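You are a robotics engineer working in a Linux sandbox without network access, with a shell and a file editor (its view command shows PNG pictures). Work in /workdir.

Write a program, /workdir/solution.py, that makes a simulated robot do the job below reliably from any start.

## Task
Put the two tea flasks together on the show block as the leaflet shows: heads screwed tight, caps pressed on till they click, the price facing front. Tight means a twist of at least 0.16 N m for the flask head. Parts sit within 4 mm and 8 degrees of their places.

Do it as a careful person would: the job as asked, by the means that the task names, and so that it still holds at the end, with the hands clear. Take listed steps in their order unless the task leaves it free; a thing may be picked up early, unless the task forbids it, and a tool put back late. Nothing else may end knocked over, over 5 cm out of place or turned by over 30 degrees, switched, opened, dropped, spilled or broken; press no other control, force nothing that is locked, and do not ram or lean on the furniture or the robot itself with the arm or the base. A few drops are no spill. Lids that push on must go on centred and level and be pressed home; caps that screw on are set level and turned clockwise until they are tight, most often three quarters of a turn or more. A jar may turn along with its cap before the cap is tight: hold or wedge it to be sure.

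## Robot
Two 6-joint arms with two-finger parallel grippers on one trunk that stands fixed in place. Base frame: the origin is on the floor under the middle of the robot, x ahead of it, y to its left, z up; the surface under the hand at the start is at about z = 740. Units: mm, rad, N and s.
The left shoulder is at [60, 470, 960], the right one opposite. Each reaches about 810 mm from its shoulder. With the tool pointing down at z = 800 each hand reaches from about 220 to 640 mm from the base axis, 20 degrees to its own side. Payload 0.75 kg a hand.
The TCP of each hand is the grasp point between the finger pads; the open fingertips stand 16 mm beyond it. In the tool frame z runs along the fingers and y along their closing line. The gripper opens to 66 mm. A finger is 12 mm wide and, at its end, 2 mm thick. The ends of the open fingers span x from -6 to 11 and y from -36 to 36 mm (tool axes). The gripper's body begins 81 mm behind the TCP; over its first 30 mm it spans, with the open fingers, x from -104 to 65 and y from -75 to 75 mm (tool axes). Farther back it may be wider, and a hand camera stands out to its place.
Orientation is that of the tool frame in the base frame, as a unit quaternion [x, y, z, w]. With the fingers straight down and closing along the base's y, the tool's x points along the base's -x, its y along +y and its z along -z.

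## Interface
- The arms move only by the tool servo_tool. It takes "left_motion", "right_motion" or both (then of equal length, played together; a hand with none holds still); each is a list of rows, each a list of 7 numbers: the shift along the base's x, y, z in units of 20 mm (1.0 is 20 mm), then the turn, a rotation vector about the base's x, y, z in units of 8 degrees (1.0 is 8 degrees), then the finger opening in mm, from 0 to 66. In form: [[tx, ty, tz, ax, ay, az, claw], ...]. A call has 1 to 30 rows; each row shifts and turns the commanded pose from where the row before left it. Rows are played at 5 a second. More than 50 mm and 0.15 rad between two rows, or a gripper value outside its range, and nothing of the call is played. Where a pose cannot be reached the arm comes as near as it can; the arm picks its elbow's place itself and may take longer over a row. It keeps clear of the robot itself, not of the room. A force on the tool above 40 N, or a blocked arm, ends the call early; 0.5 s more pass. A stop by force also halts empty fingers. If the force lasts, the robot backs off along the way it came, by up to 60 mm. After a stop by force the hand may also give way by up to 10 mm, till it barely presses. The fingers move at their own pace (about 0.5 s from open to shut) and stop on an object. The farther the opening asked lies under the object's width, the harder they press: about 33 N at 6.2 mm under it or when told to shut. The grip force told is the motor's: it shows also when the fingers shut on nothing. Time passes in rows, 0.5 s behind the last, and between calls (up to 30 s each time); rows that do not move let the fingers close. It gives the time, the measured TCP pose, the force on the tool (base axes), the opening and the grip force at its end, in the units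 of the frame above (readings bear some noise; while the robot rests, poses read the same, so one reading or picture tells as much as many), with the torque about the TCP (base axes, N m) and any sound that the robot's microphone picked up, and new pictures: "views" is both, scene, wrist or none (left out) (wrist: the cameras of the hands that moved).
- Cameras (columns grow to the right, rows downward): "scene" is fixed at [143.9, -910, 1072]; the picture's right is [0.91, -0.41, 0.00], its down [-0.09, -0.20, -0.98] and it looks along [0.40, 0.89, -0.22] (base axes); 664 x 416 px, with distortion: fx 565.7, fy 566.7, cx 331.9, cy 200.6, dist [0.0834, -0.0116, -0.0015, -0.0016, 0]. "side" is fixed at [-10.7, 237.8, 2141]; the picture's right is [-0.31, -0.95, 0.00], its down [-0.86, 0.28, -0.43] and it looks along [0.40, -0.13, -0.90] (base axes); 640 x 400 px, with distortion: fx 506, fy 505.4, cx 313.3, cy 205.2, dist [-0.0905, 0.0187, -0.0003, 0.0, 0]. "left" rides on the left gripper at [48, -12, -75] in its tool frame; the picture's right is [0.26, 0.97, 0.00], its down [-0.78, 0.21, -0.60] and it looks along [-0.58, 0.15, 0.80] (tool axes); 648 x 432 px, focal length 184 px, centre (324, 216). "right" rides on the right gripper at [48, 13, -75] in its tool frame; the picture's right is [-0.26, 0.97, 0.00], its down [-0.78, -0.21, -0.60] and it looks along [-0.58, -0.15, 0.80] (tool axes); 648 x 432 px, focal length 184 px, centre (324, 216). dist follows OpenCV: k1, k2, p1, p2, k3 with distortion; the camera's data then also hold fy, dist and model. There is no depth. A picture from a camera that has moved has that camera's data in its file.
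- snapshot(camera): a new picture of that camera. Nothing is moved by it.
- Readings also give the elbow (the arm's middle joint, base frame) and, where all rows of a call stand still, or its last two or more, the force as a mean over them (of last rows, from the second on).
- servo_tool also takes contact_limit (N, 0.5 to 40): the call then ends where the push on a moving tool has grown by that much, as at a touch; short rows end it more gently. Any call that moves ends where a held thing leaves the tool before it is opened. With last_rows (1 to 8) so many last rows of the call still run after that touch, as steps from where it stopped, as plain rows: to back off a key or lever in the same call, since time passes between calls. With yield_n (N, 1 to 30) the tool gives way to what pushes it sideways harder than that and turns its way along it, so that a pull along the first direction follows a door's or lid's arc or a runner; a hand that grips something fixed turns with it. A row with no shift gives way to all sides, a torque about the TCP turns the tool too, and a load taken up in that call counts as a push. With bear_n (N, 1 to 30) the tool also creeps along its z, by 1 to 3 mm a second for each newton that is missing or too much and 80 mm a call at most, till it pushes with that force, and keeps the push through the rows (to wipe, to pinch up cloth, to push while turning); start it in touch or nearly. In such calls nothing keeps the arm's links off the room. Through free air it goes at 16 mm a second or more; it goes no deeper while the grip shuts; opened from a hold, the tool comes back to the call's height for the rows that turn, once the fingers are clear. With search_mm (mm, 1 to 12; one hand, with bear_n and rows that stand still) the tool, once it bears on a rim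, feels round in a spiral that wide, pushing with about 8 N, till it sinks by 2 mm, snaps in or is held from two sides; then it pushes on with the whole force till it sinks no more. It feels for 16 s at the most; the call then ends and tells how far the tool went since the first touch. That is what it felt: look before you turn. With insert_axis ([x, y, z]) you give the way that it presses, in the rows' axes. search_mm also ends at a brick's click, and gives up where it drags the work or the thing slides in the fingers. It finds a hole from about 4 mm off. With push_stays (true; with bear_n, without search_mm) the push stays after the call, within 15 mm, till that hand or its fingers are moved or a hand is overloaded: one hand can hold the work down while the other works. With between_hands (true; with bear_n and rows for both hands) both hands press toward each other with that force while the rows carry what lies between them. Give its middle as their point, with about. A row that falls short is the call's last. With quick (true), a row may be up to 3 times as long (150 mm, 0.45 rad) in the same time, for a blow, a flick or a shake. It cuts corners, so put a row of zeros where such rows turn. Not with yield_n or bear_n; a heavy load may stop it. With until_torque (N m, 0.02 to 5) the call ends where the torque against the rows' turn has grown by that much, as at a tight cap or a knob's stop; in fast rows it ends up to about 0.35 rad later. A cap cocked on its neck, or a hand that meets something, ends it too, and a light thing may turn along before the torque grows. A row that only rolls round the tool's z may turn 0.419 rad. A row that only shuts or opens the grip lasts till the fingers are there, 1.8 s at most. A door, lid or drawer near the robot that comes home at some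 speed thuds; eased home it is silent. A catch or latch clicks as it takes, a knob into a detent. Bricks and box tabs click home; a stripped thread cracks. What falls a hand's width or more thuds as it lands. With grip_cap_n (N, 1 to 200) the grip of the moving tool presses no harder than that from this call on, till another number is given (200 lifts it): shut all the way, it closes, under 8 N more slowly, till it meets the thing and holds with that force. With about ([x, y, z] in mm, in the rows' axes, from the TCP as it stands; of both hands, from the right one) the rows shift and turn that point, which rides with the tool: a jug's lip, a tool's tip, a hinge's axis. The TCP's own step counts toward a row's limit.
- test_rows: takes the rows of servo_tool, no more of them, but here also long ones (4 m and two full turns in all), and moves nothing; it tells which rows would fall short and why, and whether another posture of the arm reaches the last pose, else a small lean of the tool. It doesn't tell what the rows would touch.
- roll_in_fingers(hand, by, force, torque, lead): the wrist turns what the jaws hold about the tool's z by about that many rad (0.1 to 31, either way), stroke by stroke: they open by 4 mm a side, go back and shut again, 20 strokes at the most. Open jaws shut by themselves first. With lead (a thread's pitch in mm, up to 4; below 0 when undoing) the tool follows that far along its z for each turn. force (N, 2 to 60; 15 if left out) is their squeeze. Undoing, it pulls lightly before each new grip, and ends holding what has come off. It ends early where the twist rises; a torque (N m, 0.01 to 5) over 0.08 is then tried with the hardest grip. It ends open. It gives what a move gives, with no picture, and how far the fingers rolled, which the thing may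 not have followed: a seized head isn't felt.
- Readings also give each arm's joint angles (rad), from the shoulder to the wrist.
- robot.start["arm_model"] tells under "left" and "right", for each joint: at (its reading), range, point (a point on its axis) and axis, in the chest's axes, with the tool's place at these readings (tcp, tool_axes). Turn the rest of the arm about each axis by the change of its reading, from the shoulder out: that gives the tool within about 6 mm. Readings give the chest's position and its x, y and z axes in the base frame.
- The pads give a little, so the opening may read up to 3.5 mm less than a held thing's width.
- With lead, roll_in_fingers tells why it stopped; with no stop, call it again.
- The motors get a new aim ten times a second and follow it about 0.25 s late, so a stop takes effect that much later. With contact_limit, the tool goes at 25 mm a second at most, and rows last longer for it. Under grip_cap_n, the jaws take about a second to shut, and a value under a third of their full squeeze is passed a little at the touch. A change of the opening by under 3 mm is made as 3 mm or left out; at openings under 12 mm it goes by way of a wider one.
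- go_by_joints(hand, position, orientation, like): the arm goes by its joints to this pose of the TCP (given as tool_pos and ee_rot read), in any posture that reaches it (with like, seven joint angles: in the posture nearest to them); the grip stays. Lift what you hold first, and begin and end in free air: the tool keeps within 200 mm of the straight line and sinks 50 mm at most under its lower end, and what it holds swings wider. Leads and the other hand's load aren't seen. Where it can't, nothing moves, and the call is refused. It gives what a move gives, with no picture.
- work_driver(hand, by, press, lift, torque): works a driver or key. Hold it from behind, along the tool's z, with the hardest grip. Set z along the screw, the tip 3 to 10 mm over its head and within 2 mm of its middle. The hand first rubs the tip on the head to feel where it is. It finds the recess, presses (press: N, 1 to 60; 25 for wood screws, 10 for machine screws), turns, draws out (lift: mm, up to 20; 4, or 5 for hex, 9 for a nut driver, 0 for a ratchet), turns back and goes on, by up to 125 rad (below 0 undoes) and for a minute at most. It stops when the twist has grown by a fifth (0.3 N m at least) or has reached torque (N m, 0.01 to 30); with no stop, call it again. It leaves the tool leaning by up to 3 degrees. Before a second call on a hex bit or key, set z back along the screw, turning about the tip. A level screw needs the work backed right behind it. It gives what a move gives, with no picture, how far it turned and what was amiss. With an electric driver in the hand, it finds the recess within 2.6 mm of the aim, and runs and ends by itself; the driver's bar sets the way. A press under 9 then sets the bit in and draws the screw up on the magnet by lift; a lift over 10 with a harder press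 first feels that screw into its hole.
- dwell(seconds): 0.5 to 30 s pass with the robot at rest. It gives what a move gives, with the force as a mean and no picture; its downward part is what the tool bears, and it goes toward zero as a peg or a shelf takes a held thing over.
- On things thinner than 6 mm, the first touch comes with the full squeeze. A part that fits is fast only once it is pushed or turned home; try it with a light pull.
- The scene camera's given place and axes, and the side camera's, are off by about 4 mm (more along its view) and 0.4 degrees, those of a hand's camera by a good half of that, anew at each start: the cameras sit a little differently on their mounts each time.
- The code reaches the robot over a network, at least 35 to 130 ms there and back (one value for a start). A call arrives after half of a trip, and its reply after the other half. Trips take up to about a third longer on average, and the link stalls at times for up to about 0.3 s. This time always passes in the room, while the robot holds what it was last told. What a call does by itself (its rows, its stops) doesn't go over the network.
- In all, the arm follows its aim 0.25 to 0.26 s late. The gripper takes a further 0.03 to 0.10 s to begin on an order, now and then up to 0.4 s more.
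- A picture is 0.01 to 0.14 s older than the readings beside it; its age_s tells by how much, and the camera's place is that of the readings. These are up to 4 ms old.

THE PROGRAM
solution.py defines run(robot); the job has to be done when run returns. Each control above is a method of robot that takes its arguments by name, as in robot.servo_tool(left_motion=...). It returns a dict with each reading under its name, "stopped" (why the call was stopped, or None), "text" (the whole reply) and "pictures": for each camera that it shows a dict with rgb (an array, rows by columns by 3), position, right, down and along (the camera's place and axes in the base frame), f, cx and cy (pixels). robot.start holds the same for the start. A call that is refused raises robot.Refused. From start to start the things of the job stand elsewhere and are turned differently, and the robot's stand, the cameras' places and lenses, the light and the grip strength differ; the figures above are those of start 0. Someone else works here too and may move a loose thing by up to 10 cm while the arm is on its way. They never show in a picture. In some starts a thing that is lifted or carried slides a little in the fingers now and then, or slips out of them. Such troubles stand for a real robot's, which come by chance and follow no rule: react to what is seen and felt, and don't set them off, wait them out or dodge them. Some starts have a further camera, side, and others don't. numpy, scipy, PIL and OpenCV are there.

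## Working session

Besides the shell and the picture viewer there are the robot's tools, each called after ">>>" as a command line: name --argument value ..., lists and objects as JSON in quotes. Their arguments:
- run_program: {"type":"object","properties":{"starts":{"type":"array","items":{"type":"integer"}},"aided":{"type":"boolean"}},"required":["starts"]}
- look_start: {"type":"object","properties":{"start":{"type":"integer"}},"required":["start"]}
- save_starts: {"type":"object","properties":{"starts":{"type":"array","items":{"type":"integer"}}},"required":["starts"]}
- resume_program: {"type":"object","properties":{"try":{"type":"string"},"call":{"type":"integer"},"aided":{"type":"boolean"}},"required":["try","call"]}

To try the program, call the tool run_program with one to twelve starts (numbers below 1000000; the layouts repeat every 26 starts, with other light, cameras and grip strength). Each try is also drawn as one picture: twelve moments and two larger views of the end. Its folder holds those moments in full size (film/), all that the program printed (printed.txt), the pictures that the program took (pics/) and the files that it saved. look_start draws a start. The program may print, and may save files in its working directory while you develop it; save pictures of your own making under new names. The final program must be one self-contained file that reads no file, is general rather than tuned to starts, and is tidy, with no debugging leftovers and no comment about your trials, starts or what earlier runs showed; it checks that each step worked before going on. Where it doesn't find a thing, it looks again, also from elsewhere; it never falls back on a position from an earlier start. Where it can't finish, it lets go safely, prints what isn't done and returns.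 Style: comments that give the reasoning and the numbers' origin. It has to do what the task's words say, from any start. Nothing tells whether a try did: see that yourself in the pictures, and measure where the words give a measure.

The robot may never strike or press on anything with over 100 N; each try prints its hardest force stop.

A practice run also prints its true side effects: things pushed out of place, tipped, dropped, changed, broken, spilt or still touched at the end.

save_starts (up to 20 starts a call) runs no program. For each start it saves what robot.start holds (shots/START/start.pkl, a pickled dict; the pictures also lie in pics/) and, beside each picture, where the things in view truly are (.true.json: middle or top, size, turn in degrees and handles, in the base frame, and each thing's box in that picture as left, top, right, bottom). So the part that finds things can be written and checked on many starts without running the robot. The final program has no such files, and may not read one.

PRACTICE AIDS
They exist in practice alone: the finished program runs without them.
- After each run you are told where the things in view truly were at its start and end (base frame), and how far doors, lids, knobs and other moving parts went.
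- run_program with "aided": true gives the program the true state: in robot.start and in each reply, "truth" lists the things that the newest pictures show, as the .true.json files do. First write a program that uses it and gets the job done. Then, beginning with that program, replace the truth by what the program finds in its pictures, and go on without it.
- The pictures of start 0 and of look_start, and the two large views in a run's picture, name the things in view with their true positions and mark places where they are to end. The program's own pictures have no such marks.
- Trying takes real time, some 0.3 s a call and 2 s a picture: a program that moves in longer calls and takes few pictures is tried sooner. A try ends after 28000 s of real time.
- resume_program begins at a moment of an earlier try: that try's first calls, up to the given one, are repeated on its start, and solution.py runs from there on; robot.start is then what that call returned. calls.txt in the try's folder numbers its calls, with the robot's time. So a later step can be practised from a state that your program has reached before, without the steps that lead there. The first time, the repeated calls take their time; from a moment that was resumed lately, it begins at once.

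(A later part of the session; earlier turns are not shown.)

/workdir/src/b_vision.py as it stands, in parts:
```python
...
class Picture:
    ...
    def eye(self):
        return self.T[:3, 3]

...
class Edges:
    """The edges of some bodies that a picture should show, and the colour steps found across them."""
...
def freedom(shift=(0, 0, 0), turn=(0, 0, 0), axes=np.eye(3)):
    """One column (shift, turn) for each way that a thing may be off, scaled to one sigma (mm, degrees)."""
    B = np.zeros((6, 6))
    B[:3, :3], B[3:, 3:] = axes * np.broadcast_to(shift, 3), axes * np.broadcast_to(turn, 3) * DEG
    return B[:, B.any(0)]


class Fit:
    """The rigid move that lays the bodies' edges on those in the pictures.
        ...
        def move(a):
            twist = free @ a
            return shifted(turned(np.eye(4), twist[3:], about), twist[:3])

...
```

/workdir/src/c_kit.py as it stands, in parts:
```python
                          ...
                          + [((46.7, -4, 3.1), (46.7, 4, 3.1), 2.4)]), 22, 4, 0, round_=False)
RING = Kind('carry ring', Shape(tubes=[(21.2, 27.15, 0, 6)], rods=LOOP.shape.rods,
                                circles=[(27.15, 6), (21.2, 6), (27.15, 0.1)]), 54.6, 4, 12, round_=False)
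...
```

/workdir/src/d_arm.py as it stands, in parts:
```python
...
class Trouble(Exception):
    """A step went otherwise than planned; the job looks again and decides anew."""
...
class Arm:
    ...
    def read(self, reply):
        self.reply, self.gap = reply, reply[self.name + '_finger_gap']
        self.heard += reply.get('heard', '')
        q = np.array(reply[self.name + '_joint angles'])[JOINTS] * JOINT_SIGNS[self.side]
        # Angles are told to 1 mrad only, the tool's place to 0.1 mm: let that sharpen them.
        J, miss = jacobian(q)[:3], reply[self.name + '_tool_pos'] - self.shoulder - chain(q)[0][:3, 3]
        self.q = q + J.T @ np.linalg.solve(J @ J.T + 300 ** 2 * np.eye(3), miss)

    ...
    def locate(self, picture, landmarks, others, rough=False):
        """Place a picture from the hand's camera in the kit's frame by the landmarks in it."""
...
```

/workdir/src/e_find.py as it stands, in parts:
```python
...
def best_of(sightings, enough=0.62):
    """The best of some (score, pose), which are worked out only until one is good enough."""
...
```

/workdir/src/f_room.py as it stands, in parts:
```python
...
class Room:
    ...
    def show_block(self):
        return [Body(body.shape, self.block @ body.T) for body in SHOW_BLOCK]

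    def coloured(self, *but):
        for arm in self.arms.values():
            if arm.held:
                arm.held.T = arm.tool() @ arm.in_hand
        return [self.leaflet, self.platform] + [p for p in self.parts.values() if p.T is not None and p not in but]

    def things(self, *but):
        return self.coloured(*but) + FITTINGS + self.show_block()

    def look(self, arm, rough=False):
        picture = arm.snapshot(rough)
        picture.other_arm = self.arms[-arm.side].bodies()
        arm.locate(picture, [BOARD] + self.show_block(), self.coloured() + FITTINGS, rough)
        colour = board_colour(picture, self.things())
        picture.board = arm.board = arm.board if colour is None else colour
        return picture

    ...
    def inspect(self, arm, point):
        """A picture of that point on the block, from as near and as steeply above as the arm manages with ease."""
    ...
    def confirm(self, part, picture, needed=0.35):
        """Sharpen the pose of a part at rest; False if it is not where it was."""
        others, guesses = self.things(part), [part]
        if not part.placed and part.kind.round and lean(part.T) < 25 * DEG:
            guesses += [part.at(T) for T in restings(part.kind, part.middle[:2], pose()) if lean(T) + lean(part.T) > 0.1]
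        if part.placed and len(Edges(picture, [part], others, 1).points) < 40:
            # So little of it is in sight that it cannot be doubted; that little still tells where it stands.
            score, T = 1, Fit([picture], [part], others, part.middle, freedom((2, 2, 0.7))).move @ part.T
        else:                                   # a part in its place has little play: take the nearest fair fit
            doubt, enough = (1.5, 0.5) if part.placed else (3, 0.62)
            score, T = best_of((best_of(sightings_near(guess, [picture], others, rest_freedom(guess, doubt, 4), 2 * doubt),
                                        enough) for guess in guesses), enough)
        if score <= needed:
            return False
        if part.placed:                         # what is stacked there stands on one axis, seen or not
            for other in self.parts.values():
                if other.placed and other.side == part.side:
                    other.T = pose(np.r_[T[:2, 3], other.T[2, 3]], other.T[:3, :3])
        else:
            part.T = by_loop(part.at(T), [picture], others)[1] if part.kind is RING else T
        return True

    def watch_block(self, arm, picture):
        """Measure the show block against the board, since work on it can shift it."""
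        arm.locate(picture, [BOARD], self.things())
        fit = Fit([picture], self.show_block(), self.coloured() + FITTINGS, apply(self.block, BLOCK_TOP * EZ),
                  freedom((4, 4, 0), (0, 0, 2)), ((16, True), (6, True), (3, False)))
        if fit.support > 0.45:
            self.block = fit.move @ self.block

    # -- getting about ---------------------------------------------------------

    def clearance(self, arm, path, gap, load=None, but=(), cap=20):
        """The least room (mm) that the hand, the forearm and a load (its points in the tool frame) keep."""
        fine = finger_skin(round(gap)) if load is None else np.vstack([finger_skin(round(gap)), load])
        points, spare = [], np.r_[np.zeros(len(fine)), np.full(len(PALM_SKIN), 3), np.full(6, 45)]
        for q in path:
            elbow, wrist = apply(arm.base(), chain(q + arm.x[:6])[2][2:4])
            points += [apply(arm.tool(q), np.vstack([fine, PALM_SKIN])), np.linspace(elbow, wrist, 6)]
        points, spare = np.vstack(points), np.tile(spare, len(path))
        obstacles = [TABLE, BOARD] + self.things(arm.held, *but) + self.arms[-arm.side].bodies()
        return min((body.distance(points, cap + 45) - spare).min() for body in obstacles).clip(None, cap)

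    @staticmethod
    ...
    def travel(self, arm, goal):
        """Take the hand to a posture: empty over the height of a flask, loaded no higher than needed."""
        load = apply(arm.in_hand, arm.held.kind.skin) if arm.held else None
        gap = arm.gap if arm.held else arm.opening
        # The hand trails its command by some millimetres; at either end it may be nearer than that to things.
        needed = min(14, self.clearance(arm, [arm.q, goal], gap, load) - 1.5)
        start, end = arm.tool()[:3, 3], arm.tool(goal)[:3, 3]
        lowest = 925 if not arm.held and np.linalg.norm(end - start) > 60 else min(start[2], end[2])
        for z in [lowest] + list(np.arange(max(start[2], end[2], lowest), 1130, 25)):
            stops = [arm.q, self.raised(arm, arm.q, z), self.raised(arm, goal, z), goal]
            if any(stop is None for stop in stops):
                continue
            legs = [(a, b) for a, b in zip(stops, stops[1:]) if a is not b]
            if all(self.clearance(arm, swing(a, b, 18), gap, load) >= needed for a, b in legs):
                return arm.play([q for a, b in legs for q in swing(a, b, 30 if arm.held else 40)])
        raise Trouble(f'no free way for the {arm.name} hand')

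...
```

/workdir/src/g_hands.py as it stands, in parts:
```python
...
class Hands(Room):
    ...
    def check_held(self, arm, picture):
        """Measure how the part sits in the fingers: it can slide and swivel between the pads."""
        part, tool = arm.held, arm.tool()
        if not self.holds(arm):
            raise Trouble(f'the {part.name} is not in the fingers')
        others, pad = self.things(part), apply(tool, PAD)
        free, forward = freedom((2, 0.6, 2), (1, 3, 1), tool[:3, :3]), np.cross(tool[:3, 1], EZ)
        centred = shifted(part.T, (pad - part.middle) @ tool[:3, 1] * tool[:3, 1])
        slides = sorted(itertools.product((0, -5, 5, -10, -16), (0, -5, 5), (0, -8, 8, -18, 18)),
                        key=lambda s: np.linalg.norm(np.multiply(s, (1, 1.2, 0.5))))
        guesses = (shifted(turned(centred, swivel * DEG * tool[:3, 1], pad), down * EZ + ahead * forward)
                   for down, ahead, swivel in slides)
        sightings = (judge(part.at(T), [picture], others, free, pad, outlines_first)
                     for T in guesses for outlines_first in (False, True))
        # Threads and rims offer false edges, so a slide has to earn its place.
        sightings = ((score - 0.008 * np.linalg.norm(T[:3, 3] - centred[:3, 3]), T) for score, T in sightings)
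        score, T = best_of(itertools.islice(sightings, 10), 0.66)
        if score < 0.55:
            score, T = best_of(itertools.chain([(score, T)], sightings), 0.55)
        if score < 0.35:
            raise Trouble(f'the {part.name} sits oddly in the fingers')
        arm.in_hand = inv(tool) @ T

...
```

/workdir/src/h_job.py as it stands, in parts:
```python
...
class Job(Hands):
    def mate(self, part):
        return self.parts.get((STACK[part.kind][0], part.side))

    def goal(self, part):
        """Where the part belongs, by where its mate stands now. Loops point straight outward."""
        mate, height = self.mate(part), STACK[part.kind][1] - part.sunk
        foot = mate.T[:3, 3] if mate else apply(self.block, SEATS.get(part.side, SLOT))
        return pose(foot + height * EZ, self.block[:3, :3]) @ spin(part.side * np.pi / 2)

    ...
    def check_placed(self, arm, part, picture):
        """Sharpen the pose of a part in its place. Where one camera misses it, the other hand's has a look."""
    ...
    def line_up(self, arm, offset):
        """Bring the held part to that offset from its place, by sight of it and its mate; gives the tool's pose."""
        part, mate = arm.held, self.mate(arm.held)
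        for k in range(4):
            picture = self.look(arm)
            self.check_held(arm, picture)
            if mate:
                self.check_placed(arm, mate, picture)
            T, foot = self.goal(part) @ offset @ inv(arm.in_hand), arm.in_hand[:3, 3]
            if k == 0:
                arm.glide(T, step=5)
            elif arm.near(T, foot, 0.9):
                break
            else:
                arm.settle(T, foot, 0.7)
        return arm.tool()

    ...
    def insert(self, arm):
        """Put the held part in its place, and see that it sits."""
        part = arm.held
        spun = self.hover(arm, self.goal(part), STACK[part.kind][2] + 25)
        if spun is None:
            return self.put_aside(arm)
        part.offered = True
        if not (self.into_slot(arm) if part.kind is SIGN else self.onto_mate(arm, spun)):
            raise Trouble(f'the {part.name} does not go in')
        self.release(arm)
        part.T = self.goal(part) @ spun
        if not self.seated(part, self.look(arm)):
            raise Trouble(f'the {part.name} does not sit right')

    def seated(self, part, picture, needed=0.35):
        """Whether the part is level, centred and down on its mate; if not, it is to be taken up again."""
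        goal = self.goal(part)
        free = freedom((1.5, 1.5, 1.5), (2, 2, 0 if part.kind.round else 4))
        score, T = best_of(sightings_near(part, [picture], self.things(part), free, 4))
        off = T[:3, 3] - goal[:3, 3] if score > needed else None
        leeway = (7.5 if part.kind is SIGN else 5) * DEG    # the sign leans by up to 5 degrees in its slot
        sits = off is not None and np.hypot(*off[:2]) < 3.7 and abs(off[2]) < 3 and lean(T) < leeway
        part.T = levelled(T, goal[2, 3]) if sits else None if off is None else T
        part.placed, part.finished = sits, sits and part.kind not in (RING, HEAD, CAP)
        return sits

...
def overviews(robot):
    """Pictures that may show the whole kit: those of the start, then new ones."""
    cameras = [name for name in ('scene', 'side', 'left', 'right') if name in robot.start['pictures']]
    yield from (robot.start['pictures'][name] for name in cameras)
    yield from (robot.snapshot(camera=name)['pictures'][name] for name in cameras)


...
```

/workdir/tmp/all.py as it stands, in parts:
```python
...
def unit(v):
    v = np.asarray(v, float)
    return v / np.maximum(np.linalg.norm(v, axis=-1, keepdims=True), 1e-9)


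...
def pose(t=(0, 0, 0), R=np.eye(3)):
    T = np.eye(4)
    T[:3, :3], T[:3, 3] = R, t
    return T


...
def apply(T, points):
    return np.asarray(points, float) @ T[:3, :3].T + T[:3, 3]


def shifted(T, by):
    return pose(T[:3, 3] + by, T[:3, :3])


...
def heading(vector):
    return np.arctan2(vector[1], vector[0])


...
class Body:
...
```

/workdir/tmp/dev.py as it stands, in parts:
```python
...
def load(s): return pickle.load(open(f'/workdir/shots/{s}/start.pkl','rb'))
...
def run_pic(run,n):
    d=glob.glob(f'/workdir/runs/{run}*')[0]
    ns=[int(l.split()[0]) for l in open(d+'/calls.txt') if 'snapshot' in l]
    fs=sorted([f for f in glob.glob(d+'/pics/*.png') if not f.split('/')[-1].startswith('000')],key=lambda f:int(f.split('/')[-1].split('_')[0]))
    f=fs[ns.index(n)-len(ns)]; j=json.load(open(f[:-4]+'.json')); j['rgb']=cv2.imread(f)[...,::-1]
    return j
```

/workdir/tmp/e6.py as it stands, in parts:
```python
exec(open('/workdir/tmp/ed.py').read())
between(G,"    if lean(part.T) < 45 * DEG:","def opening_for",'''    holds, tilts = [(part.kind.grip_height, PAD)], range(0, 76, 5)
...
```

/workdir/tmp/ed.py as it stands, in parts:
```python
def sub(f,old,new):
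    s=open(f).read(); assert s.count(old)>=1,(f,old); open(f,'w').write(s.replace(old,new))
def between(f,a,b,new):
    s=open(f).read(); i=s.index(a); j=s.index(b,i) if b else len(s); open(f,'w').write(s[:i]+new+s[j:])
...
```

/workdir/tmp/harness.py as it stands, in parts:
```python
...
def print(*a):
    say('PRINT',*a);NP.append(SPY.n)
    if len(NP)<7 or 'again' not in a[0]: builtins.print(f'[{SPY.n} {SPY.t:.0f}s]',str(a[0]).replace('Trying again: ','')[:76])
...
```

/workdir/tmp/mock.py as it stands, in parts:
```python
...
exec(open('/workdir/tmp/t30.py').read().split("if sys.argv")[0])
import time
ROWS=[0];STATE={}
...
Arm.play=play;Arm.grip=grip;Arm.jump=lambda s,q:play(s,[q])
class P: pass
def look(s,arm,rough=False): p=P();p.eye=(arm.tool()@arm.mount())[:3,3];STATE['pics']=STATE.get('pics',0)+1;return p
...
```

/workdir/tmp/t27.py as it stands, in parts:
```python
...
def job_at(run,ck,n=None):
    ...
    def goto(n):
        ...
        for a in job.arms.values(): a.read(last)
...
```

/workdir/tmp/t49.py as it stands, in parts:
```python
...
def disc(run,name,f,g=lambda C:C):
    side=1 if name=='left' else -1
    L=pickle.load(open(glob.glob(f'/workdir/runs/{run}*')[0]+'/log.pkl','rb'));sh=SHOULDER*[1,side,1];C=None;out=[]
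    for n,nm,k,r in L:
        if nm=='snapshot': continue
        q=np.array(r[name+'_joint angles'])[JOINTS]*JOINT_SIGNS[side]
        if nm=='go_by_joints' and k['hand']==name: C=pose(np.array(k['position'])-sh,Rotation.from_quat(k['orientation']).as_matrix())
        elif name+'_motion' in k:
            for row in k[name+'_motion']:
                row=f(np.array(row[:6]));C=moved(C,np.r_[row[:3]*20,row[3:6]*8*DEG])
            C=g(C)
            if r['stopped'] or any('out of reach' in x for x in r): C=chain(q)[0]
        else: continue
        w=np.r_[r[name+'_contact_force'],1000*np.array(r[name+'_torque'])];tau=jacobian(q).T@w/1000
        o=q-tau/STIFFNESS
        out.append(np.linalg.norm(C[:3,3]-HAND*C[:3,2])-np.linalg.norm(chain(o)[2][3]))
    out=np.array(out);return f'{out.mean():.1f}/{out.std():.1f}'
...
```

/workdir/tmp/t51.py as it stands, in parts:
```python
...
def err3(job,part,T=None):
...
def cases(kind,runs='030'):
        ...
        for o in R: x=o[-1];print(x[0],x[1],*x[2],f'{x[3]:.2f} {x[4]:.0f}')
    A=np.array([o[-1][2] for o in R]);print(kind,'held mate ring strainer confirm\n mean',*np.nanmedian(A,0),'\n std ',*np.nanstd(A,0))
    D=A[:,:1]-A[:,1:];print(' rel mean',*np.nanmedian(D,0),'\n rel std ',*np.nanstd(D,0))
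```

View /workdir/tmp/m.png

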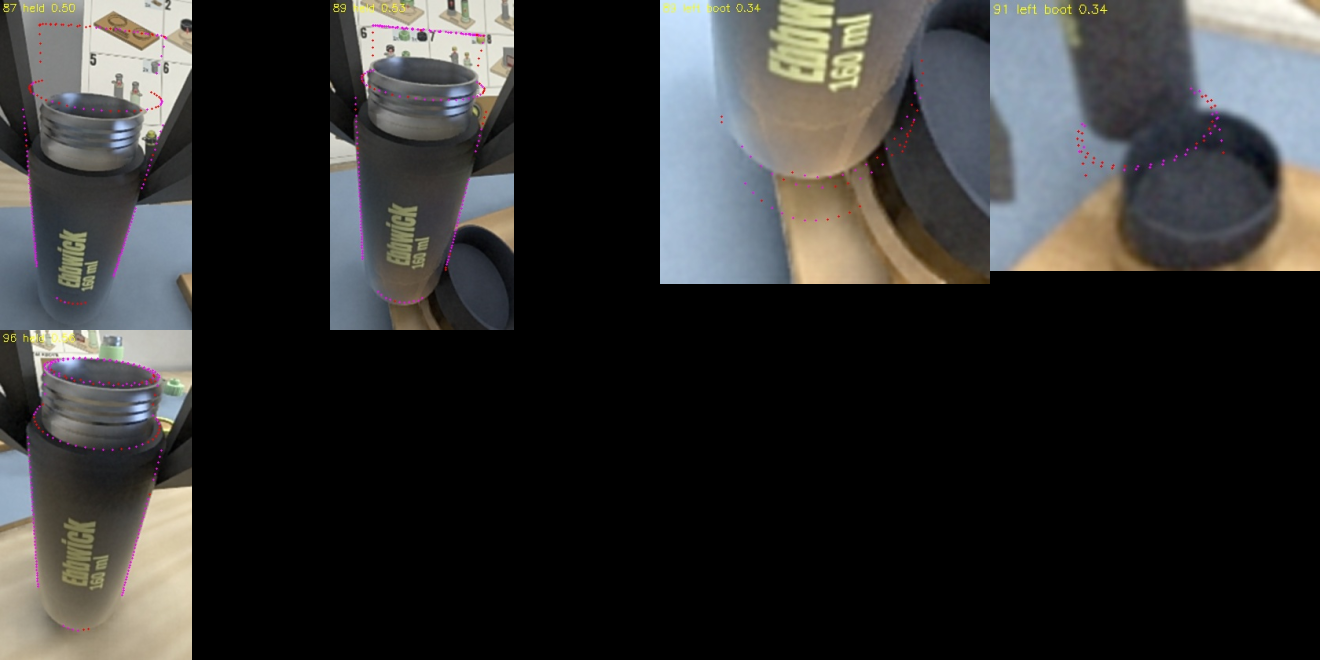

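```bash
cd /workdir; sed -n '/^class Fit/,$p' src/b_vision.py; sed -n '/^def freedom/,/^$/p' src/*.py
cat > tmp/t54.py <<'E'
exec(open('/workdir/tmp/t51.py').read().split("if __name__")[0])
def case(a):
    run,ck,ns=a;job=job_at(run,ck);arm=next(x for x in job.arms.values() if x.held);part=arm.held;mate=job.mate(part);out=[]
    stack=[x for x in job.parts.values() if x.placed and x.side==part.side]
    T0={x:x.T for x in stack};state={}
    for n in ns[:3]:
        job.goto(n);p=job.look(arm)
        try: job.check_held(arm,p)
        except Trouble: continue
        job.things();fw=unit((part.middle-p.eye)*[1,1,0]);A=np.array([fw,np.cross(EZ,fw)*arm.side,EZ])
        res=[A@err3(job,part)]
        cnt=len(Edges(p,[mate],job.things(mate),1).points)
        for k,(sel,sg,st) in enumerate([([],0,0),([mate],2,((6,False),(3,False))),(stack,2,((6,False),(3,False))),(stack,2,((8,True),(3,False))),([x for x in stack if x.kind is not RING],2,((8,True),(3,False)))]):
            for x in stack: x.T=state.get(k,np.eye(4))@T0[x]
            if sel:
                f=Fit([p],sel,job.things(*sel),mate.middle,freedom((sg,sg,0.7)),st);m=pose(np.r_[f.move[:2,3],0])
                state[k]=m@state.get(k,np.eye(4))
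            res.append(A@err3(job,mate,state.get(k,np.eye(4))@T0[mate]))
        for x in stack: x.T=T0[x]
        out.append((run[-3:],n,np.array(res)[:,:2],cnt))
    return out
np.set_printoptions(precision=1,suppress=True,linewidth=200)
cs=[c for c in cases('head','03[01]') if not (c[0].endswith('119') and c[1]>390) and not (c[0].endswith('128') and c[1]>460)]
R=[o for o in Pool(2).map(case,cs) if o]
for o in R:
    x=o[-1];print(x[0],x[1],x[3],*(x[2][:1]-x[2][1:]))
A=np.array([o[-1][2] for o in R if o[-1][3]<40]);D=A[:,:1]-A[:,1:];print(len(A),'none flask stack stack8 noring\n rel mean',*np.median(D,0),'\n rel std ',*np.std(D,0),'\n max',np.linalg.norm(D,axis=2).max(0))
E
time python3 tmp/t54.py
```

```text
class Fit:
    """The rigid move that lays the bodies' edges on those in the pictures.

    stages are (search reach in pixels, outlines only). Each stage shares every point out
    among the steps found near it, with a window that narrows from round to round.
    """

    def __init__(self, pictures, bodies, others, about, free, stages=((6, False), (3, False)), start=None):
        def move(a):
            twist = free @ a
            return shifted(turned(np.eye(4), twist[3:], about), twist[:3])

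        a = np.zeros(free.shape[1]) if start is None else np.array(start, float)
        for reach, outlines_only in stages:
            placed = [Body(b.shape, move(a) @ b.T) for b in bodies]
            self.edges = [Edges(p, placed, others, reach, outlines_only) for p in pictures]
            back = inv(move(a))
            shifts = [e.shift(np.eye(4)) for e in self.edges]
            slopes = [np.stack([e.shift(move(a + 0.01 * d) @ back) / 0.01 for d in np.eye(len(a))], 1)
                      for e in self.edges]
            for sigma in np.geomspace(reach / 2, max(0.6, reach / 10), 8):
                info, gradient = np.eye(len(a)), -a
                for e, shift, J in zip(self.edges, shifts, slopes):
                    sure, miss = e.pull(shift, sigma)
                    # Neighbouring points err together, so each counts as if twice as noisy.
                    w = sure / (2 * sigma) ** 2
                    info, gradient = info + (J.T * w) @ J, gradient + J.T @ (w * miss)
                a = a + np.linalg.solve(info, gradient)
                shifts = [e.shift(move(a) @ back) for e in self.edges]
        self.move, self.a, self.doubt = move(a), a, np.linalg.inv(info)
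        self.covariance = free @ self.doubt @ free.T
        self.supports = [e.support(shift) for e, shift in zip(self.edges, shifts)]
        self.count = sum(len(s) for s in self.supports)
        self.total = sum(s.sum() for s in self.supports)
        self.support = self.total / max(self.count, 1)
def freedom(shift=(0, 0, 0), turn=(0, 0, 0), axes=np.eye(3)):
    """One column (shift, turn) for each way that a thing may be off, scaled to one sigma (mm, degrees)."""
    B = np.zeros((6, 6))
    B[:3, :3], B[3:, 3:] = axes * np.broadcast_to(shift, 3), axes * np.broadcast_to(turn, 3) * DEG
    return B[:, B.any(0)]

100 305 50 [ 1.5 -0.8] [-0.3  0.2] [-0.9  0.6] [-0.9  0.6] [-0.3  0.2]
100 457 47 [ 0.8 -0.6] [ 0.2 -0.5] [-0.8 -0.9] [-0.8 -0.9] [ 0.2 -0.4]
103 347 48 [1.2 2. ] [-0.   0.8] [0.3 0.8] [0.3 0.8] [0.3 0.8]
103 516 28 [-1.7  1.1] [-1.3  0.2] [-1.2 -0.3] [-1.2 -0.3] [-1.   0.3]
t79 289 28 [-0.8  1.2] [-0.2  0.8] [0.2 1. ] [0.2 1. ] [-0.4  0.9]
t79 370 17 [-0.   1.1] [0.1 0.4] [-0.8 -0.2] [-0.9 -0.2] [-0.2  0.4]
t79 602 51 [-0.3  1.9] [-0.5  1. ] [0.4 0.5] [0.4 0.5] [0.7 1. ]
t83 298 42 [0.3 0.9] [-0.6  0.3] [-0.2  0.1] [-0.2  0.1] [-0.5  0.3]
t83 465 50 [0.3 1.1] [-0.6  1.1] [-0.1  0.7] [-0.   0.7] [1.  1.2]
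t84 286 50 [1.7 0.2] [0.5 0.1] [0.8 0. ] [0.8 0. ] [0.9 0.3]
t84 466 50 [-1.7  0.2] [-0.3  0.2] [-0.9  0. ] [-0.9  0. ] [-0.1  0.2]
t87 280 31 [-0.5  0.7] [-1.5  0.6] [-1.5  0.5] [-1.5  0.5] [-1.2  0.5]
t87 478 49 [-1.2  1.2] [-1.2 -0.1] [-0.9 -0. ] [-0.8 -0.1] [-0.6 -0.3]
t88 321 30 [2.1 1.1] [-1.3  0.9] [-1.   0.9] [-1.   0.9] [-0.6  0.9]
t88 502 50 [-1.1 -0.2] [-0.7 -0.1] [-1.2 -0.4] [-1.2 -0.4] [-0.7 -0.3]
t89 309 54 [0.8 0.8] [0.1 0.6] [0.7 0.8] [0.7 0.8] [0.8 0.6]
t89 492 31 [-1.8  0.6] [-1.3  0.5] [-0.4  0.3] [-0.4  0.3] [-0.8  0.2]
t89 510 31 [-1.9  1.3] [-0.9  1.1] [-1.1  0.8] [-1.2  0.8] [-2.3  0.5]
t89 535 28 [-0.1  1.5] [-2.1  1.2] [-1.9  1.3] [-3.   0.9] [-2.1  1.2]
t98 321 22 [ 1.4 -2.1] [-0.9  0.1] [-0.7  0. ] [-0.7  0. ] [-1.   0.1]
t98 537 43 [-0.6  0. ] [-1.1 -0.1] [-1.6 -0.2] [-1.6 -0.2] [-0.9 -0.1]
t99 247 46 [-0.3  0.3] [-0.7  0.7] [-0.6  0.8] [-0.6  0.8] [-0.5  0.6]
t99 390 46 [-0.4  0.3] [-0.3  0.4] [-0.7  0.6] [-0.7  0.6] [0.2 0.4]
103 365 48 [ 2.6 -1.5] [ 0.5 -0.1] [0.9 0.3] [0.9 0.3] [1.  0.2]
103 542 25 [-0.6 -0.5] [-0.6 -0.2] [-1.4 -0.5] [-1.4 -0.5] [-0.5 -0.3]
104 251 48 [-0.3  0.4] [-0.3  0.6] [-0.1  0.3] [-0.1  0.3] [-0.1  0.6]
104 407 49 [-2.   0.9] [-0.7  0.9] [-0.2  1. ] [-0.2  1. ] [-0.4  0.7]
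106 305 45 [-0.4 -0. ] [-0.3  0.2] [0.7 0.3] [0.6 0.3] [-0.  0.]
106 479 50 [-1.4 -0.1] [-0.5  0.6] [-0.1  0.9] [-0.2  0.9] [-0.2  0.6]
107 288 33 [1.1 0.8] [-0.2  0.7] [-0.3  0.6] [-0.3  0.6] [0.2 0.6]
107 512 50 [-0.9  0.7] [-0.6 -0.4] [-0.6 -0.4] [-0.6 -0.4] [ 0.  -0.5]
108 316 28 [1.3 0.1] [-1.2 -0.1] [ 0.2 -0.7] [ 0.1 -0.7] [1.6 0.5]
108 473 50 [-0.7  1.2] [-0.9  0.4] [-0.1  0.8] [-0.1  0.7] [-0.   0.4]
111 301 25 [1.4 0.2] [-0.8  0.2] [-1.2  0.6] [-1.2  0.6] [-0.1 -0. ]
111 462 46 [-0.8  1.2] [-0.8  0.5] [-0.7  0.4] [-0.7  0.4] [-0.   0.4]
116 278 24 [0.9 0.7] [-1.4  0.7] [-1.2  0.9] [-1.3  0.9] [-1.5  0.8]
116 453 50 [0.6 1.3] [0.1 0.3] [-0.3  0.3] [-0.3  0.3] [0.3 0.2]
119 367 20 [ 1.2 -1.6] [-1.3  0.3] [-2.3  0.2] [-2.   0.2] [ 0.6 -0.6]
128 262 49 [0.1 0.8] [-0.7  0.1] [0.2 0.5] [0.1 0.5] [0.3 0. ]
128 447 36 [-2.9  0.3] [-2.4 -0.1] [-1.5 -0.4] [-1.5 -0.4] [-1.8 -0.4]
t79 282 28 [1.9 0.1] [-0.2  0.7] [-0.4  0.3] [-0.4  0.2] [0.3 0.4]
t79 457 52 [-0.   0.6] [-1.   0.4] [-0.3  0.1] [-0.3  0.1] [0.1 0.3]
t86 322 29 [ 1.1 -0.2] [-1.1 -0.2] [-0.7 -0.4] [-0.7 -0.4] [-0.6 -0.3]
t86 504 52 [-1.1  1.2] [-0.9  0.4] [-1.   0.2] [-1.   0.2] [-0.4  0.3]
18 none flask stack stack8 noring
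 rel mean [0.4 0.7] [-1.1  0.5] [-1.   0.3] [-1.1  0.3] [-0.6  0.4] 
 rel std  [1.4 0.9] [0.6 0.4] [0.6 0.6] [0.7 0.5] [0.9 0.5] 
 max [2.9 2.4 2.3 3.1 2.4]
real	0m17.495s
user	0m30.193s
sys	0m0.890s
```

```bash
cd /workdir; cat tmp/ed.py; cat > tmp/e60.py <<'E'
exec(open('/workdir/tmp/ed.py').read())
sub(F,'''        if part.placed and len(Edges(picture, [part], others, 1).points) < 40:
            # So little of it is in sight that it cannot be doubted; that little still tells where it stands.
            score, T = 1, Fit([picture], [part], others, part.middle, freedom((2, 2, 0.7))).move @ part.T
''','''        if part.placed and len(Edges(picture, [part], others, 1).points) < 40:
            # So little of it is in sight that it cannot be doubted; what is stacked with it tells where it stands.
            stack = [other for other in self.stack(part.side) if other.kind.round] or [part]
            fit = Fit([picture], stack, self.things(*stack), part.middle, freedom((2, 2, 0.7)), ((8, True), (3, False)))
            score, T = 1, fit.move @ part.T
''')
sub(F,'''            for other in self.parts.values():
                if other.placed and other.side == part.side:
                    other.T = pose(np.r_[T[:2, 3], other.T[2, 3]], other.T[:3, :3])
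''','''            for other in self.stack(part.side):
                other.T = pose(np.r_[T[:2, 3], other.T[2, 3]], other.T[:3, :3])
''')
sub(F,'''    def look(self, arm, rough=False):
''','''    def stack(self, side):
        return [part for part in self.parts.values() if part.placed and part.side == side]

    def look(self, arm, rough=False):
''')
E
python3 tmp/e60.py
cat > tmp/t55.py <<'E'
exec(open('/workdir/tmp/t51.py').read().split("if __name__")[0])
def case(a):
    run,n,name=a;job=job_at(run,n,n);part=next(p for p in job.parts.values() if p.name==name)
    if not part.placed: return
    d=glob.glob(f'/workdir/runs/{run}*')[0]
    side=1 if 'left' in [l for l in open(d+'/calls.txt') if int(l.split()[0])==n and 'snapshot' in l][0] else -1
    arm=job.arms[side];p=job.look(arm);mate=job.mate(part);T=part.T;part.placed=False;part.offered=True
    o0=(T-job.goal(part))[:2,3];tr=(-err3(job,part)+err3(job,mate))[:2]+o0
    ok=job.confirm(mate,p);o1=(T-job.goal(part))[:2,3]
    return part.kind.name,run[-3:],n,ok,o0,o1,tr
cs=[]
for f in sorted(glob.glob('/workdir/runs/03[01]*/dev.txt')):
    for l in open(f):
        m=re.match(r'\[(\d+) \d+s\]  seated (.*) True',l)
        if m and 'boot' not in l and 'sign' not in l and os.path.exists(f.replace('dev.txt',f'ck/{m[1]}.pkl')) and os.path.exists(f.replace('dev.txt','log.pkl')): cs.append((f.split('/')[-2],int(m[1]),m[2]))
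np.set_printoptions(precision=1,suppress=True,linewidth=200)
R=[o for o in Pool(2).map(case,cs) if o]
for k in ('flask','carry ring','strainer','head','cap'):
    r=[o for o in R if o[0]==k];a=np.array([[np.linalg.norm(v) for v in (o[4],o[5],o[4]-o[6],o[5]-o[6])] for o in r])
    print(k,len(r),'confirmed',sum(o[3] for o in r),'mean',a.mean(0),'max',a.max(0))
E
head -3 runs/031_start119/calls.txt; time python3 tmp/t55.py
```

```text
def sub(f,old,new):
    s=open(f).read(); assert s.count(old)>=1,(f,old); open(f,'w').write(s.replace(old,new))
def between(f,a,b,new):
    s=open(f).read(); i=s.index(a); j=s.index(b,i) if b else len(s); open(f,'w').write(s[:i]+new+s[j:])
A,B,C,D,E,F,G,H=['/workdir/src/'+n+'.py' for n in('a_geom','b_vision','c_kit','d_arm','e_find','f_room','g_hands','h_job')]
1 2.3 s go_by_joints
2 4.0 s go_by_joints
3 5.7 s servo_tool
flask 44 confirmed 44 mean [1.2 1.3 1.4 1.4] max [2.7 3.1 3.  3.1]
carry ring 44 confirmed 44 mean [1.  1.  1.3 1.3] max [2.5 2.5 2.5 2.4]
strainer 42 confirmed 42 mean [0.8 1.  0.8 0.9] max [1.6 2.3 2.3 3.1]
head 41 confirmed 41 mean [ 1.3  1.4 12.1 12.1] max [  3.3   3.3 442.  442. ]
cap 39 confirmed 39 mean [0.9 0.7 1.  0.8] max [2.5 2.5 2.5 2.5]
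real	0m24.751s
user	0m41.149s
sys	0m1.832s
```

```bash
cd /workdir; python3 - <<'E'
s=open('tmp/t55.py').read()
s=s.replace("side=1 if 'left' in [l for l in open(d+'/calls.txt') if int(l.split()[0])==n and 'snapshot' in l][0] else -1","side=1 if [k for m,nm,k,x in pickle.load(open(d+'/log.pkl','rb')) if m==n][0]['camera']=='left' else -1")
s=s.replace("'mean',a.mean(0),'max',a.max(0))","'median',np.median(a,0),'max',a.max(0),np.sort(a[:,0])[-4:],np.sort(a[:,1])[-4:])")
open('tmp/t55.py','w').write(s)
E
python3 tmp/t55.py
```

```text
flask 44 confirmed 44 median [1.2 1.5 1.4 1.7] max [2.7 3.1 3.  3.1] [2.1 2.3 2.6 2.7] [2.3 2.3 2.3 3.1]
carry ring 44 confirmed 44 median [0.9 0.8 1.3 1.3] max [2.5 2.5 2.5 2.4] [1.6 1.8 2.2 2.5] [1.6 1.9 2.4 2.5]
strainer 42 confirmed 42 median [0.9 1.2 0.8 1.2] max [1.6 2.9 2.3 3.1] [1.4 1.4 1.5 1.6] [2.3 2.4 2.5 2.9]
head 41 confirmed 41 median [1.1 1.2 1.1 1.2] max [  3.3   3.  442.  442. ] [2.5 2.8 3.  3.3] [2.4 2.7 3.  3. ]
cap 39 confirmed 39 median [0.9 0.9 0.9 1. ] max [2.5 2.2 2.5 2.3] [1.5 1.6 1.6 2.5] [1.8 1.9 2.1 2.2]
```

```bash
cd /workdir; cat > tmp/e61.py <<'E'
exec(open('/workdir/tmp/ed.py').read())
sub(H,'''        if not self.seated(part, self.look(arm)):
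            raise Trouble(f'the {part.name} does not sit right')
''','''        if self.seated(part, self.look(arm)):
            return
        if part.T is not None:                  # a head on its thread would lift the flask, so make sure first
            picture = self.inspect(arm, part.middle)
            if self.mate(part):
                self.check_placed(arm, self.mate(part), picture)
            if self.seated(part, picture):
                return
        raise Trouble(f'the {part.name} does not sit right')
''')
sub(H,'''        """Whether the part is level, centred and down on its mate; if not, it is to be taken up again."""''',
'''        """Whether the part is level and down on its mate, which centres it; if not, it is to be taken up again."""''')
sub(H,"np.hypot(*off[:2]) < 3.7","np.hypot(*off[:2]) < 5.5")
sub(G,'''        slides = sorted(itertools.product((0, -5, 5, -10, -16), (0, -5, 5), (0, -8, 8, -18, 18)),
                        key=lambda s: np.linalg.norm(np.multiply(s, (1, 1.2, 0.5))))
''','''        downs = (0, -5, 5, -10, -16) + ((-22, -28, -35) if part.kind is FLASK else ())
        slides = sorted(itertools.product(downs, (0, -5, 5), (0, -8, 8, -18, 18)),
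                        key=lambda s: np.linalg.norm(np.multiply(s, (0.5, 1.2, 0.5))))
''')
sub(G,'''score - 0.008 * np.linalg.norm(T[:3, 3] - centred[:3, 3]), T)''','''score - 0.008 * min(np.linalg.norm((T - centred)[:3, 3]), 10), T)''')
sub(F,'''        lowest = 925 if not arm.held and np.linalg.norm(end - start) > 60 else min(start[2], end[2])
''','''        lowest = min(start[2], end[2])
        if np.linalg.norm(end - start) > 60 and not arm.held:
            lowest = 925
        elif np.linalg.norm(end - start) > 60 and arm.held.kind is FLASK:
            lowest = max(start[2], end[2]) + 30     # it can slide that far in the fingers on the way
''')
between(F,'    def watch_block','    # -- getting about','''    def watch_block(self, arm, picture):
        """Measure the show block against the board, since it lies loose and can be shifted."""
        def sighting(by, doubt, stages):
            bodies = [Body(body.shape, pose(by) @ body.T) for body in self.show_block()]
            fit = Fit([picture], bodies, self.coloured() + FITTINGS, apply(self.block, BLOCK_TOP * EZ) + by,
                      freedom((doubt, doubt, 0), (0, 0, doubt / 2)), stages)
            return fit.total / (fit.count + 10), fit.move @ pose(by)

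        arm.locate(picture, [BOARD], self.things())
        score, move = sighting((0, 0, 0), 4, ((16, True), (6, True), (3, False)))
        if score <= 0.45:                       # search all round; what stands on it has gone along
            places = sorted(itertools.product(range(-100, 101, 25), range(-100, 101, 25), [0]), key=np.linalg.norm)
            stages = (30, True), (12, True), (5, True), (3, False)
            score, move = best_of((sighting(by, 15, stages) for by in places), 0.6)
            if score < 0.52:
                return
            for part in self.parts.values():
                part.T = move @ part.T if part.placed else part.T
        self.block = move @ self.block

''')
E
python3 tmp/e61.py; grep -h " block " runs/03[01]*/dev.txt | awk '{print $4}' | sort | uniq -c | head -30; grep -h "  look" runs/03[01]*/dev.txt | grep -v xx | awk '{print $4}' | sort | uniq -c | head -24
```

```text
     12 0.00
      1 0.27
      1 0.70
      5 0.71
     12 0.72
      6 0.73
      7 0.74
      6 0.75
      4 0.76
      8 0.77
      5 0.78
     15 0.79
     11 0.80
     13 0.81
     26 0.82
     27 0.83
     38 0.84
     32 0.85
     19 0.86
     12 0.87
      4 0.88
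    137 0.00
      1 0.14
      1 0.24
      4 0.25
      2 0.26
      3 0.27
     14 0.28
     23 0.29
     16 0.30
     23 0.31
     14 0.32
     13 0.33
     19 0.34
     18 0.35
     14 0.36
     15 0.37
      8 0.38
      8 0.39
      6 0.40
      9 0.41
      2 0.42
      2 0.43
      3 0.44
      1 0.46
```

```bash
cd /workdir; grep -c " block 0.00" runs/03[01]*/dev.txt | grep -v ":0"; grep -h -A1 " block 0.00" runs/03[01]*/dev.txt | head -6 | cut -c1-200; for f in runs/03[01]*/dev.txt; do echo $f $(grep "  look" $f | awk '$4<0.47{printf "%s:%s ",$1,$4}' | cut -c1-150); done
```

```text
runs/030_start103/dev.txt:1
runs/030_start86/dev.txt:11
[230 535s]  block 0.00 [0. 0. 0.] 0.0 [(array([  0.5,   0. , 760. ]), -90.0)]
[230 535s]  inspect left [-241.    57.4  173.3] 0.84
--
[197 392s]  block 0.00 [ 0.2 -0.4  0. ] 0.0585913147005277 [(array([  0.5,   1. , 760. ]), -90.0)]
[197 392s]  inspect left [-165.5   41.8  166.5] 0.83
--
runs/030_start100/dev.txt [240:0.00 [242:0.00 [245:0.00 [247:0.00 [252:0.00 [542:0.00 [549:0.00
runs/030_start103/dev.txt [532:0.00 [546:0.00 [605:0.00 [612:0.00
runs/030_start79/dev.txt [153:0.00 [158:0.00 [304:0.00 [365:0.00 [367:0.00 [370:0.00 [372:0.00 [374:0.00 [377:0.00 [379:0.00 [475:0.00 [494:0.00 [531:0.00 [567:0.00
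runs/030_start83/dev.txt [307:0.00 [375:0.00 [396:0.00 [416:0.00
runs/030_start84/dev.txt [561:0.00 [568:0.00
runs/030_start86/dev.txt [158:0.00 [163:0.00
runs/030_start87/dev.txt [304:0.00 [373:0.00 [394:0.00 [415:0.00 [443:0.00
runs/030_start88/dev.txt [291:0.00 [293:0.00 [295:0.00 [330:0.00 [401:0.00 [425:0.00 [445:0.00 [471:0.00
runs/030_start89/dev.txt [626:0.00 [633:0.00
runs/030_start93/dev.txt
runs/030_start98/dev.txt [157:0.00 [330:0.00 [426:0.00 [456:0.00 [483:0.00 [490:0.14 [502:0.00 [753:0.00
runs/030_start99/dev.txt
runs/031_start103/dev.txt [592:0.00 [606:0.00 [625:0.00 [633:0.00 [641:0.00
runs/031_start104/dev.txt
runs/031_start106/dev.txt
runs/031_start107/dev.txt [298:0.00 [370:0.00 [391:0.00 [442:0.00 [461:0.00
runs/031_start108/dev.txt [334:0.00 [402:0.00 [422:0.00
runs/031_start111/dev.txt [168:0.00 [173:0.00 [178:0.00 [183:0.00 [326:0.00 [394:0.00 [413:0.00
runs/031_start116/dev.txt [287:0.00 [357:0.00 [377:0.00 [396:0.00 [416:0.00
runs/031_start119/dev.txt [202:0.00 [509:0.00 [511:0.00 [513:0.00 [516:0.00 [519:0.00 [521:0.00 [523:0.00 [526:0.00 [530:0.00 [534:0.00 [537:0.00 [540:0.00 [542:0.00 [544:0.00
runs/031_start128/dev.txt [567:0.00 [574:0.00
runs/031_start79/dev.txt [166:0.00 [171:0.00 [291:0.00 [360:0.00 [380:0.00 [417:0.00 [427:0.00 [436:0.00
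runs/031_start84/dev.txt [89:0.35 [91:0.46 [107:0.29 [109:0.29 [111:0.28 [115:0.28 [117:0.29 [119:0.33 [121:0.33 [124:0.31 [127:0.32 [129:0.31 [131:0.30 [136:0.33 [138:0.31 [1
runs/031_start86/dev.txt [178:0.00 [186:0.00 [331:0.00 [403:0.00 [423:0.00 [442:0.00 [463:0.00
```

```bash
cd /workdir; cat > tmp/e62.py <<'E'
exec(open('/workdir/tmp/ed.py').read())
between(F,'    def watch_block','    # -- getting about','''    def watch_block(self, arm, picture):
        """Measure the show block against the board, since it lies loose and can be shifted."""
        others = self.coloured() + FITTINGS

        def sighting(by, doubt, stages):
            bodies = [Body(body.shape, pose(by) @ body.T) for body in self.show_block()]
            fit = Fit([picture], bodies, others, apply(self.block, BLOCK_TOP * EZ) + by,
                      freedom((doubt, doubt, 0), (0, 0, doubt / 2)), stages)
            return fit.total / (fit.count + 10), fit.move @ pose(by)

        arm.locate(picture, [BOARD], self.things())
        score, move = sighting((0, 0, 0), 4, ((16, True), (6, True), (3, False)))
        if score > 0.5:
            self.block = move @ self.block
        elif len(Edges(picture, self.show_block(), others, 1).points) > 80:
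            shifts = sorted(itertools.product(range(-100, 101, 25), range(-100, 101, 25), [0]), key=np.linalg.norm)
            score, move = best_of(sighting(by, 15, ((30, True), (12, True), (5, True), (3, False))) for by in shifts)
            if score > 0.55:
                self.block = move @ self.block
                for part in self.stack(1) + self.stack(-1) + self.stack(0):
                    part.T = move @ part.T
                raise Trouble('the show block has moved')

''')
sub(H,'''                self.check_placed(arm, mate, picture)
            T, foot''','''                self.check_placed(arm, mate, picture)
            elif picture.support < 0.5:         # the board and the block do not both fit
                self.watch_block(arm, picture)
            T, foot''')
E
python3 tmp/e62.py
cat > tmp/t56.py <<'E'
exec(open('/workdir/tmp/t27.py').read().split("if __name__")[0])
import time
job=job_at('031_start84',87,87);arm=job.arms[1];p=job.look(arm)
arm.in_hand0=arm.in_hand
t=time.process_time();job.check_held(arm,p);print('pad',apply(inv(arm.in_hand),PAD),time.process_time()-t)
for ck,n,side in ((87,89,1),(87,91,-1),(115,117,1),(115,119,1),(115,121,1)):
    job=job_at('031_start84',ck,n);arm=job.arms[side];p=job.look(arm);s=p.support;t=time.process_time()
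    try: job.watch_block(arm,p);r='-'
    except Trouble as e: r=e
    print(n,f'{s:.2f} {p.support:.2f}',r,apply(job.block,(0,0,0)),heading(job.block[:3,0])/DEG,f'{time.process_time()-t:.1f}s',[(np.array(t['centre'])-job.KIT,t['yaw']) for t in job.truth if t['name']=='show block'])
# pretend the block is elsewhere
rng=np.random.default_rng(0)
for run,ck,n,side in (('031_start119',202,None,0),):
    pass
import re
for run in ('031_start86','031_start104','031_start116'):
    ls=[l for l in open(f'/workdir/runs/{run}/dev.txt') if ' inspect ' in l];cks=sorted(int(os.path.basename(f)[:-4]) for f in glob.glob(f'/workdir/runs/{run}/ck/*'))
    for l in ls[::3]:
        n=int(l[1:].split()[0]);ck=max(c for c in cks if c<n);job=job_at(run,ck,n);arm=job.arms[1 if 'left' in l else -1]
        d=pose(np.r_[rng.uniform(-70,70,2),0],rot(rng.uniform(-10,10)*DEG*EZ));b0=job.block;job.block=d@job.block
        for q in job.parts.values():
            if q.placed: q.T=d@q.T
        p=job.look(arm);s=p.support;t=time.process_time()
        try: job.watch_block(arm,p);r='-'
        except Trouble as e: r=e
        print(run,n,d[:2,3],f'{s:.2f}',r,apply(job.block,(0,0,0))-apply(b0,(0,0,0)),f'{time.process_time()-t:.1f}s')
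E
sed -i 's/^import time/import time,os/' tmp/t56.py; python3 tmp/t56.py
```

```text
pad [ 2.67 -0.05 92.7 ] 1.80549554
89 0.27 0.86 the show block has moved [-17.85 -38.06   0.  ] 2.8667058680158433 2.6s [(array([-16.5, -39. , 760. ]), -87.0)]
91 0.41 0.82 the show block has moved [-16.79 -38.7    0.  ] 2.9555964383939775 0.2s [(array([-17.5, -39. , 760. ]), -87.0)]
117 0.20 0.86 the show block has moved [-17.35 -39.63   0.  ] 3.0242586207345203 0.3s [(array([-17.5, -40. , 760. ]), -87.0)]
119 0.20 0.85 - [0. 0. 0.] 0.0 2.7s [(array([-17.5, -40. , 760. ]), -87.0)]
121 0.18 0.85 - [0. 0. 0.] 0.0 2.8s [(array([-17.5, -40. , 760. ]), -87.0)]
031_start86 189 [ 19.17 -32.23] 0.36 the show block has moved [-0.66 -1.15  0.  ] 0.3s
031_start86 440 [-67.69  43.86] 0.43 - [-67.62  43.81   0.  ] 0.0s
031_start86 585 [14.93 32.13] 0.31 the show block has moved [0.19 0.31 0.  ] 0.3s
031_start86 735 [60.91 44.22] 0.42 the show block has moved [1.66 0.34 0.  ] 2.9s
031_start104 328 [ 50.04 -65.3 ] 0.28 the show block has moved [ 0.23 -0.34  0.  ] 2.7s
031_start104 485 [-45.41  50.85] 0.38 the show block has moved [ 0.38  0.09 -0.  ] 2.5s
031_start104 639 [-28.04 -10.82] 0.29 the show block has moved [3.32 1.16 0.  ] 2.9s
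031_start104 697 [-52.6   23.89] 0.45 - [-52.66  23.9   -0.  ] 2.5s
031_start116 355 [ 16.15 -16.29] 0.42 the show block has moved [0.67 0.08 0.  ] 0.1s
031_start116 414 [67.32 25.98] 0.31 the show block has moved [ 0.77 -0.29  0.  ] 1.0s
031_start116 552 [ 26.38 -15.55] 0.29 - [ 26.27 -15.61   0.  ] 2.4s
031_start116 706 [31.01  3.55] 0.40 the show block has moved [1.76 0.75 0.  ] 0.1s
```

```bash
cd /workdir; timeout 500 python3 tmp/mock.py 34 41 2>&1 | tail -8; cat solution.py; cp -r src src_bak_032
```

```text
    if not (self.into_slot(arm) if part.kind is SIGN else self.onto_mate(arm, spun)):
                                                          ~~~~~~~~~~~~~~^^^^^^^^^^^
  File "/workdir/src/h_job.py", line 123, in onto_mate
    lined_up = self.line_up(arm, shifted(spun, (depth + 6) * EZ + aside))
  File "/workdir/src/h_job.py", line 90, in line_up
    elif picture.support < 0.5:         # the board and the block do not both fit
         ^^^^^^^^^^^^^^^
AttributeError: 'P' object has no attribute 'support'
exec(open('/workdir/tmp/harness.py').read())
run=guarded(whole)
```

```bash
cd /workdir; grep -n "class P" tmp/mock.py; sed -i 's/class P:/class P:\n    support=1/' tmp/mock.py; grep -n -A4 "class P" tmp/mock.py
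```

```text
10:class P: pass
10:class P:
11-    support=1 pass
12-def look(s,arm,rough=False): p=P();p.eye=(arm.tool()@arm.mount())[:3,3];STATE['pics']=STATE.get('pics',0)+1;return p
13-Room.look=look;Room.confirm=lambda s,p,pic:True;Hands.check_held=lambda s,a,p:None;Room.watch_block=lambda s,a,p:None
14-def seated(s,part,picture,needed=0):
```

```bash
cd /workdir; sed -i 's/    support=1 pass/    support=1/' tmp/mock.py; timeout 500 python3 tmp/mock.py 34 41 2>&1 | tail -4 | cut -c1-250
```

```text
leaflet 0.76 [160.52  -0.36 746.  ]
34 robot s 983.3 170 pics 34 strokes cpu 46
leaflet 0.66 [164.3  -20.55 746.  ]
41 robot s 1064.8 176 pics 41 strokes cpu 27
```

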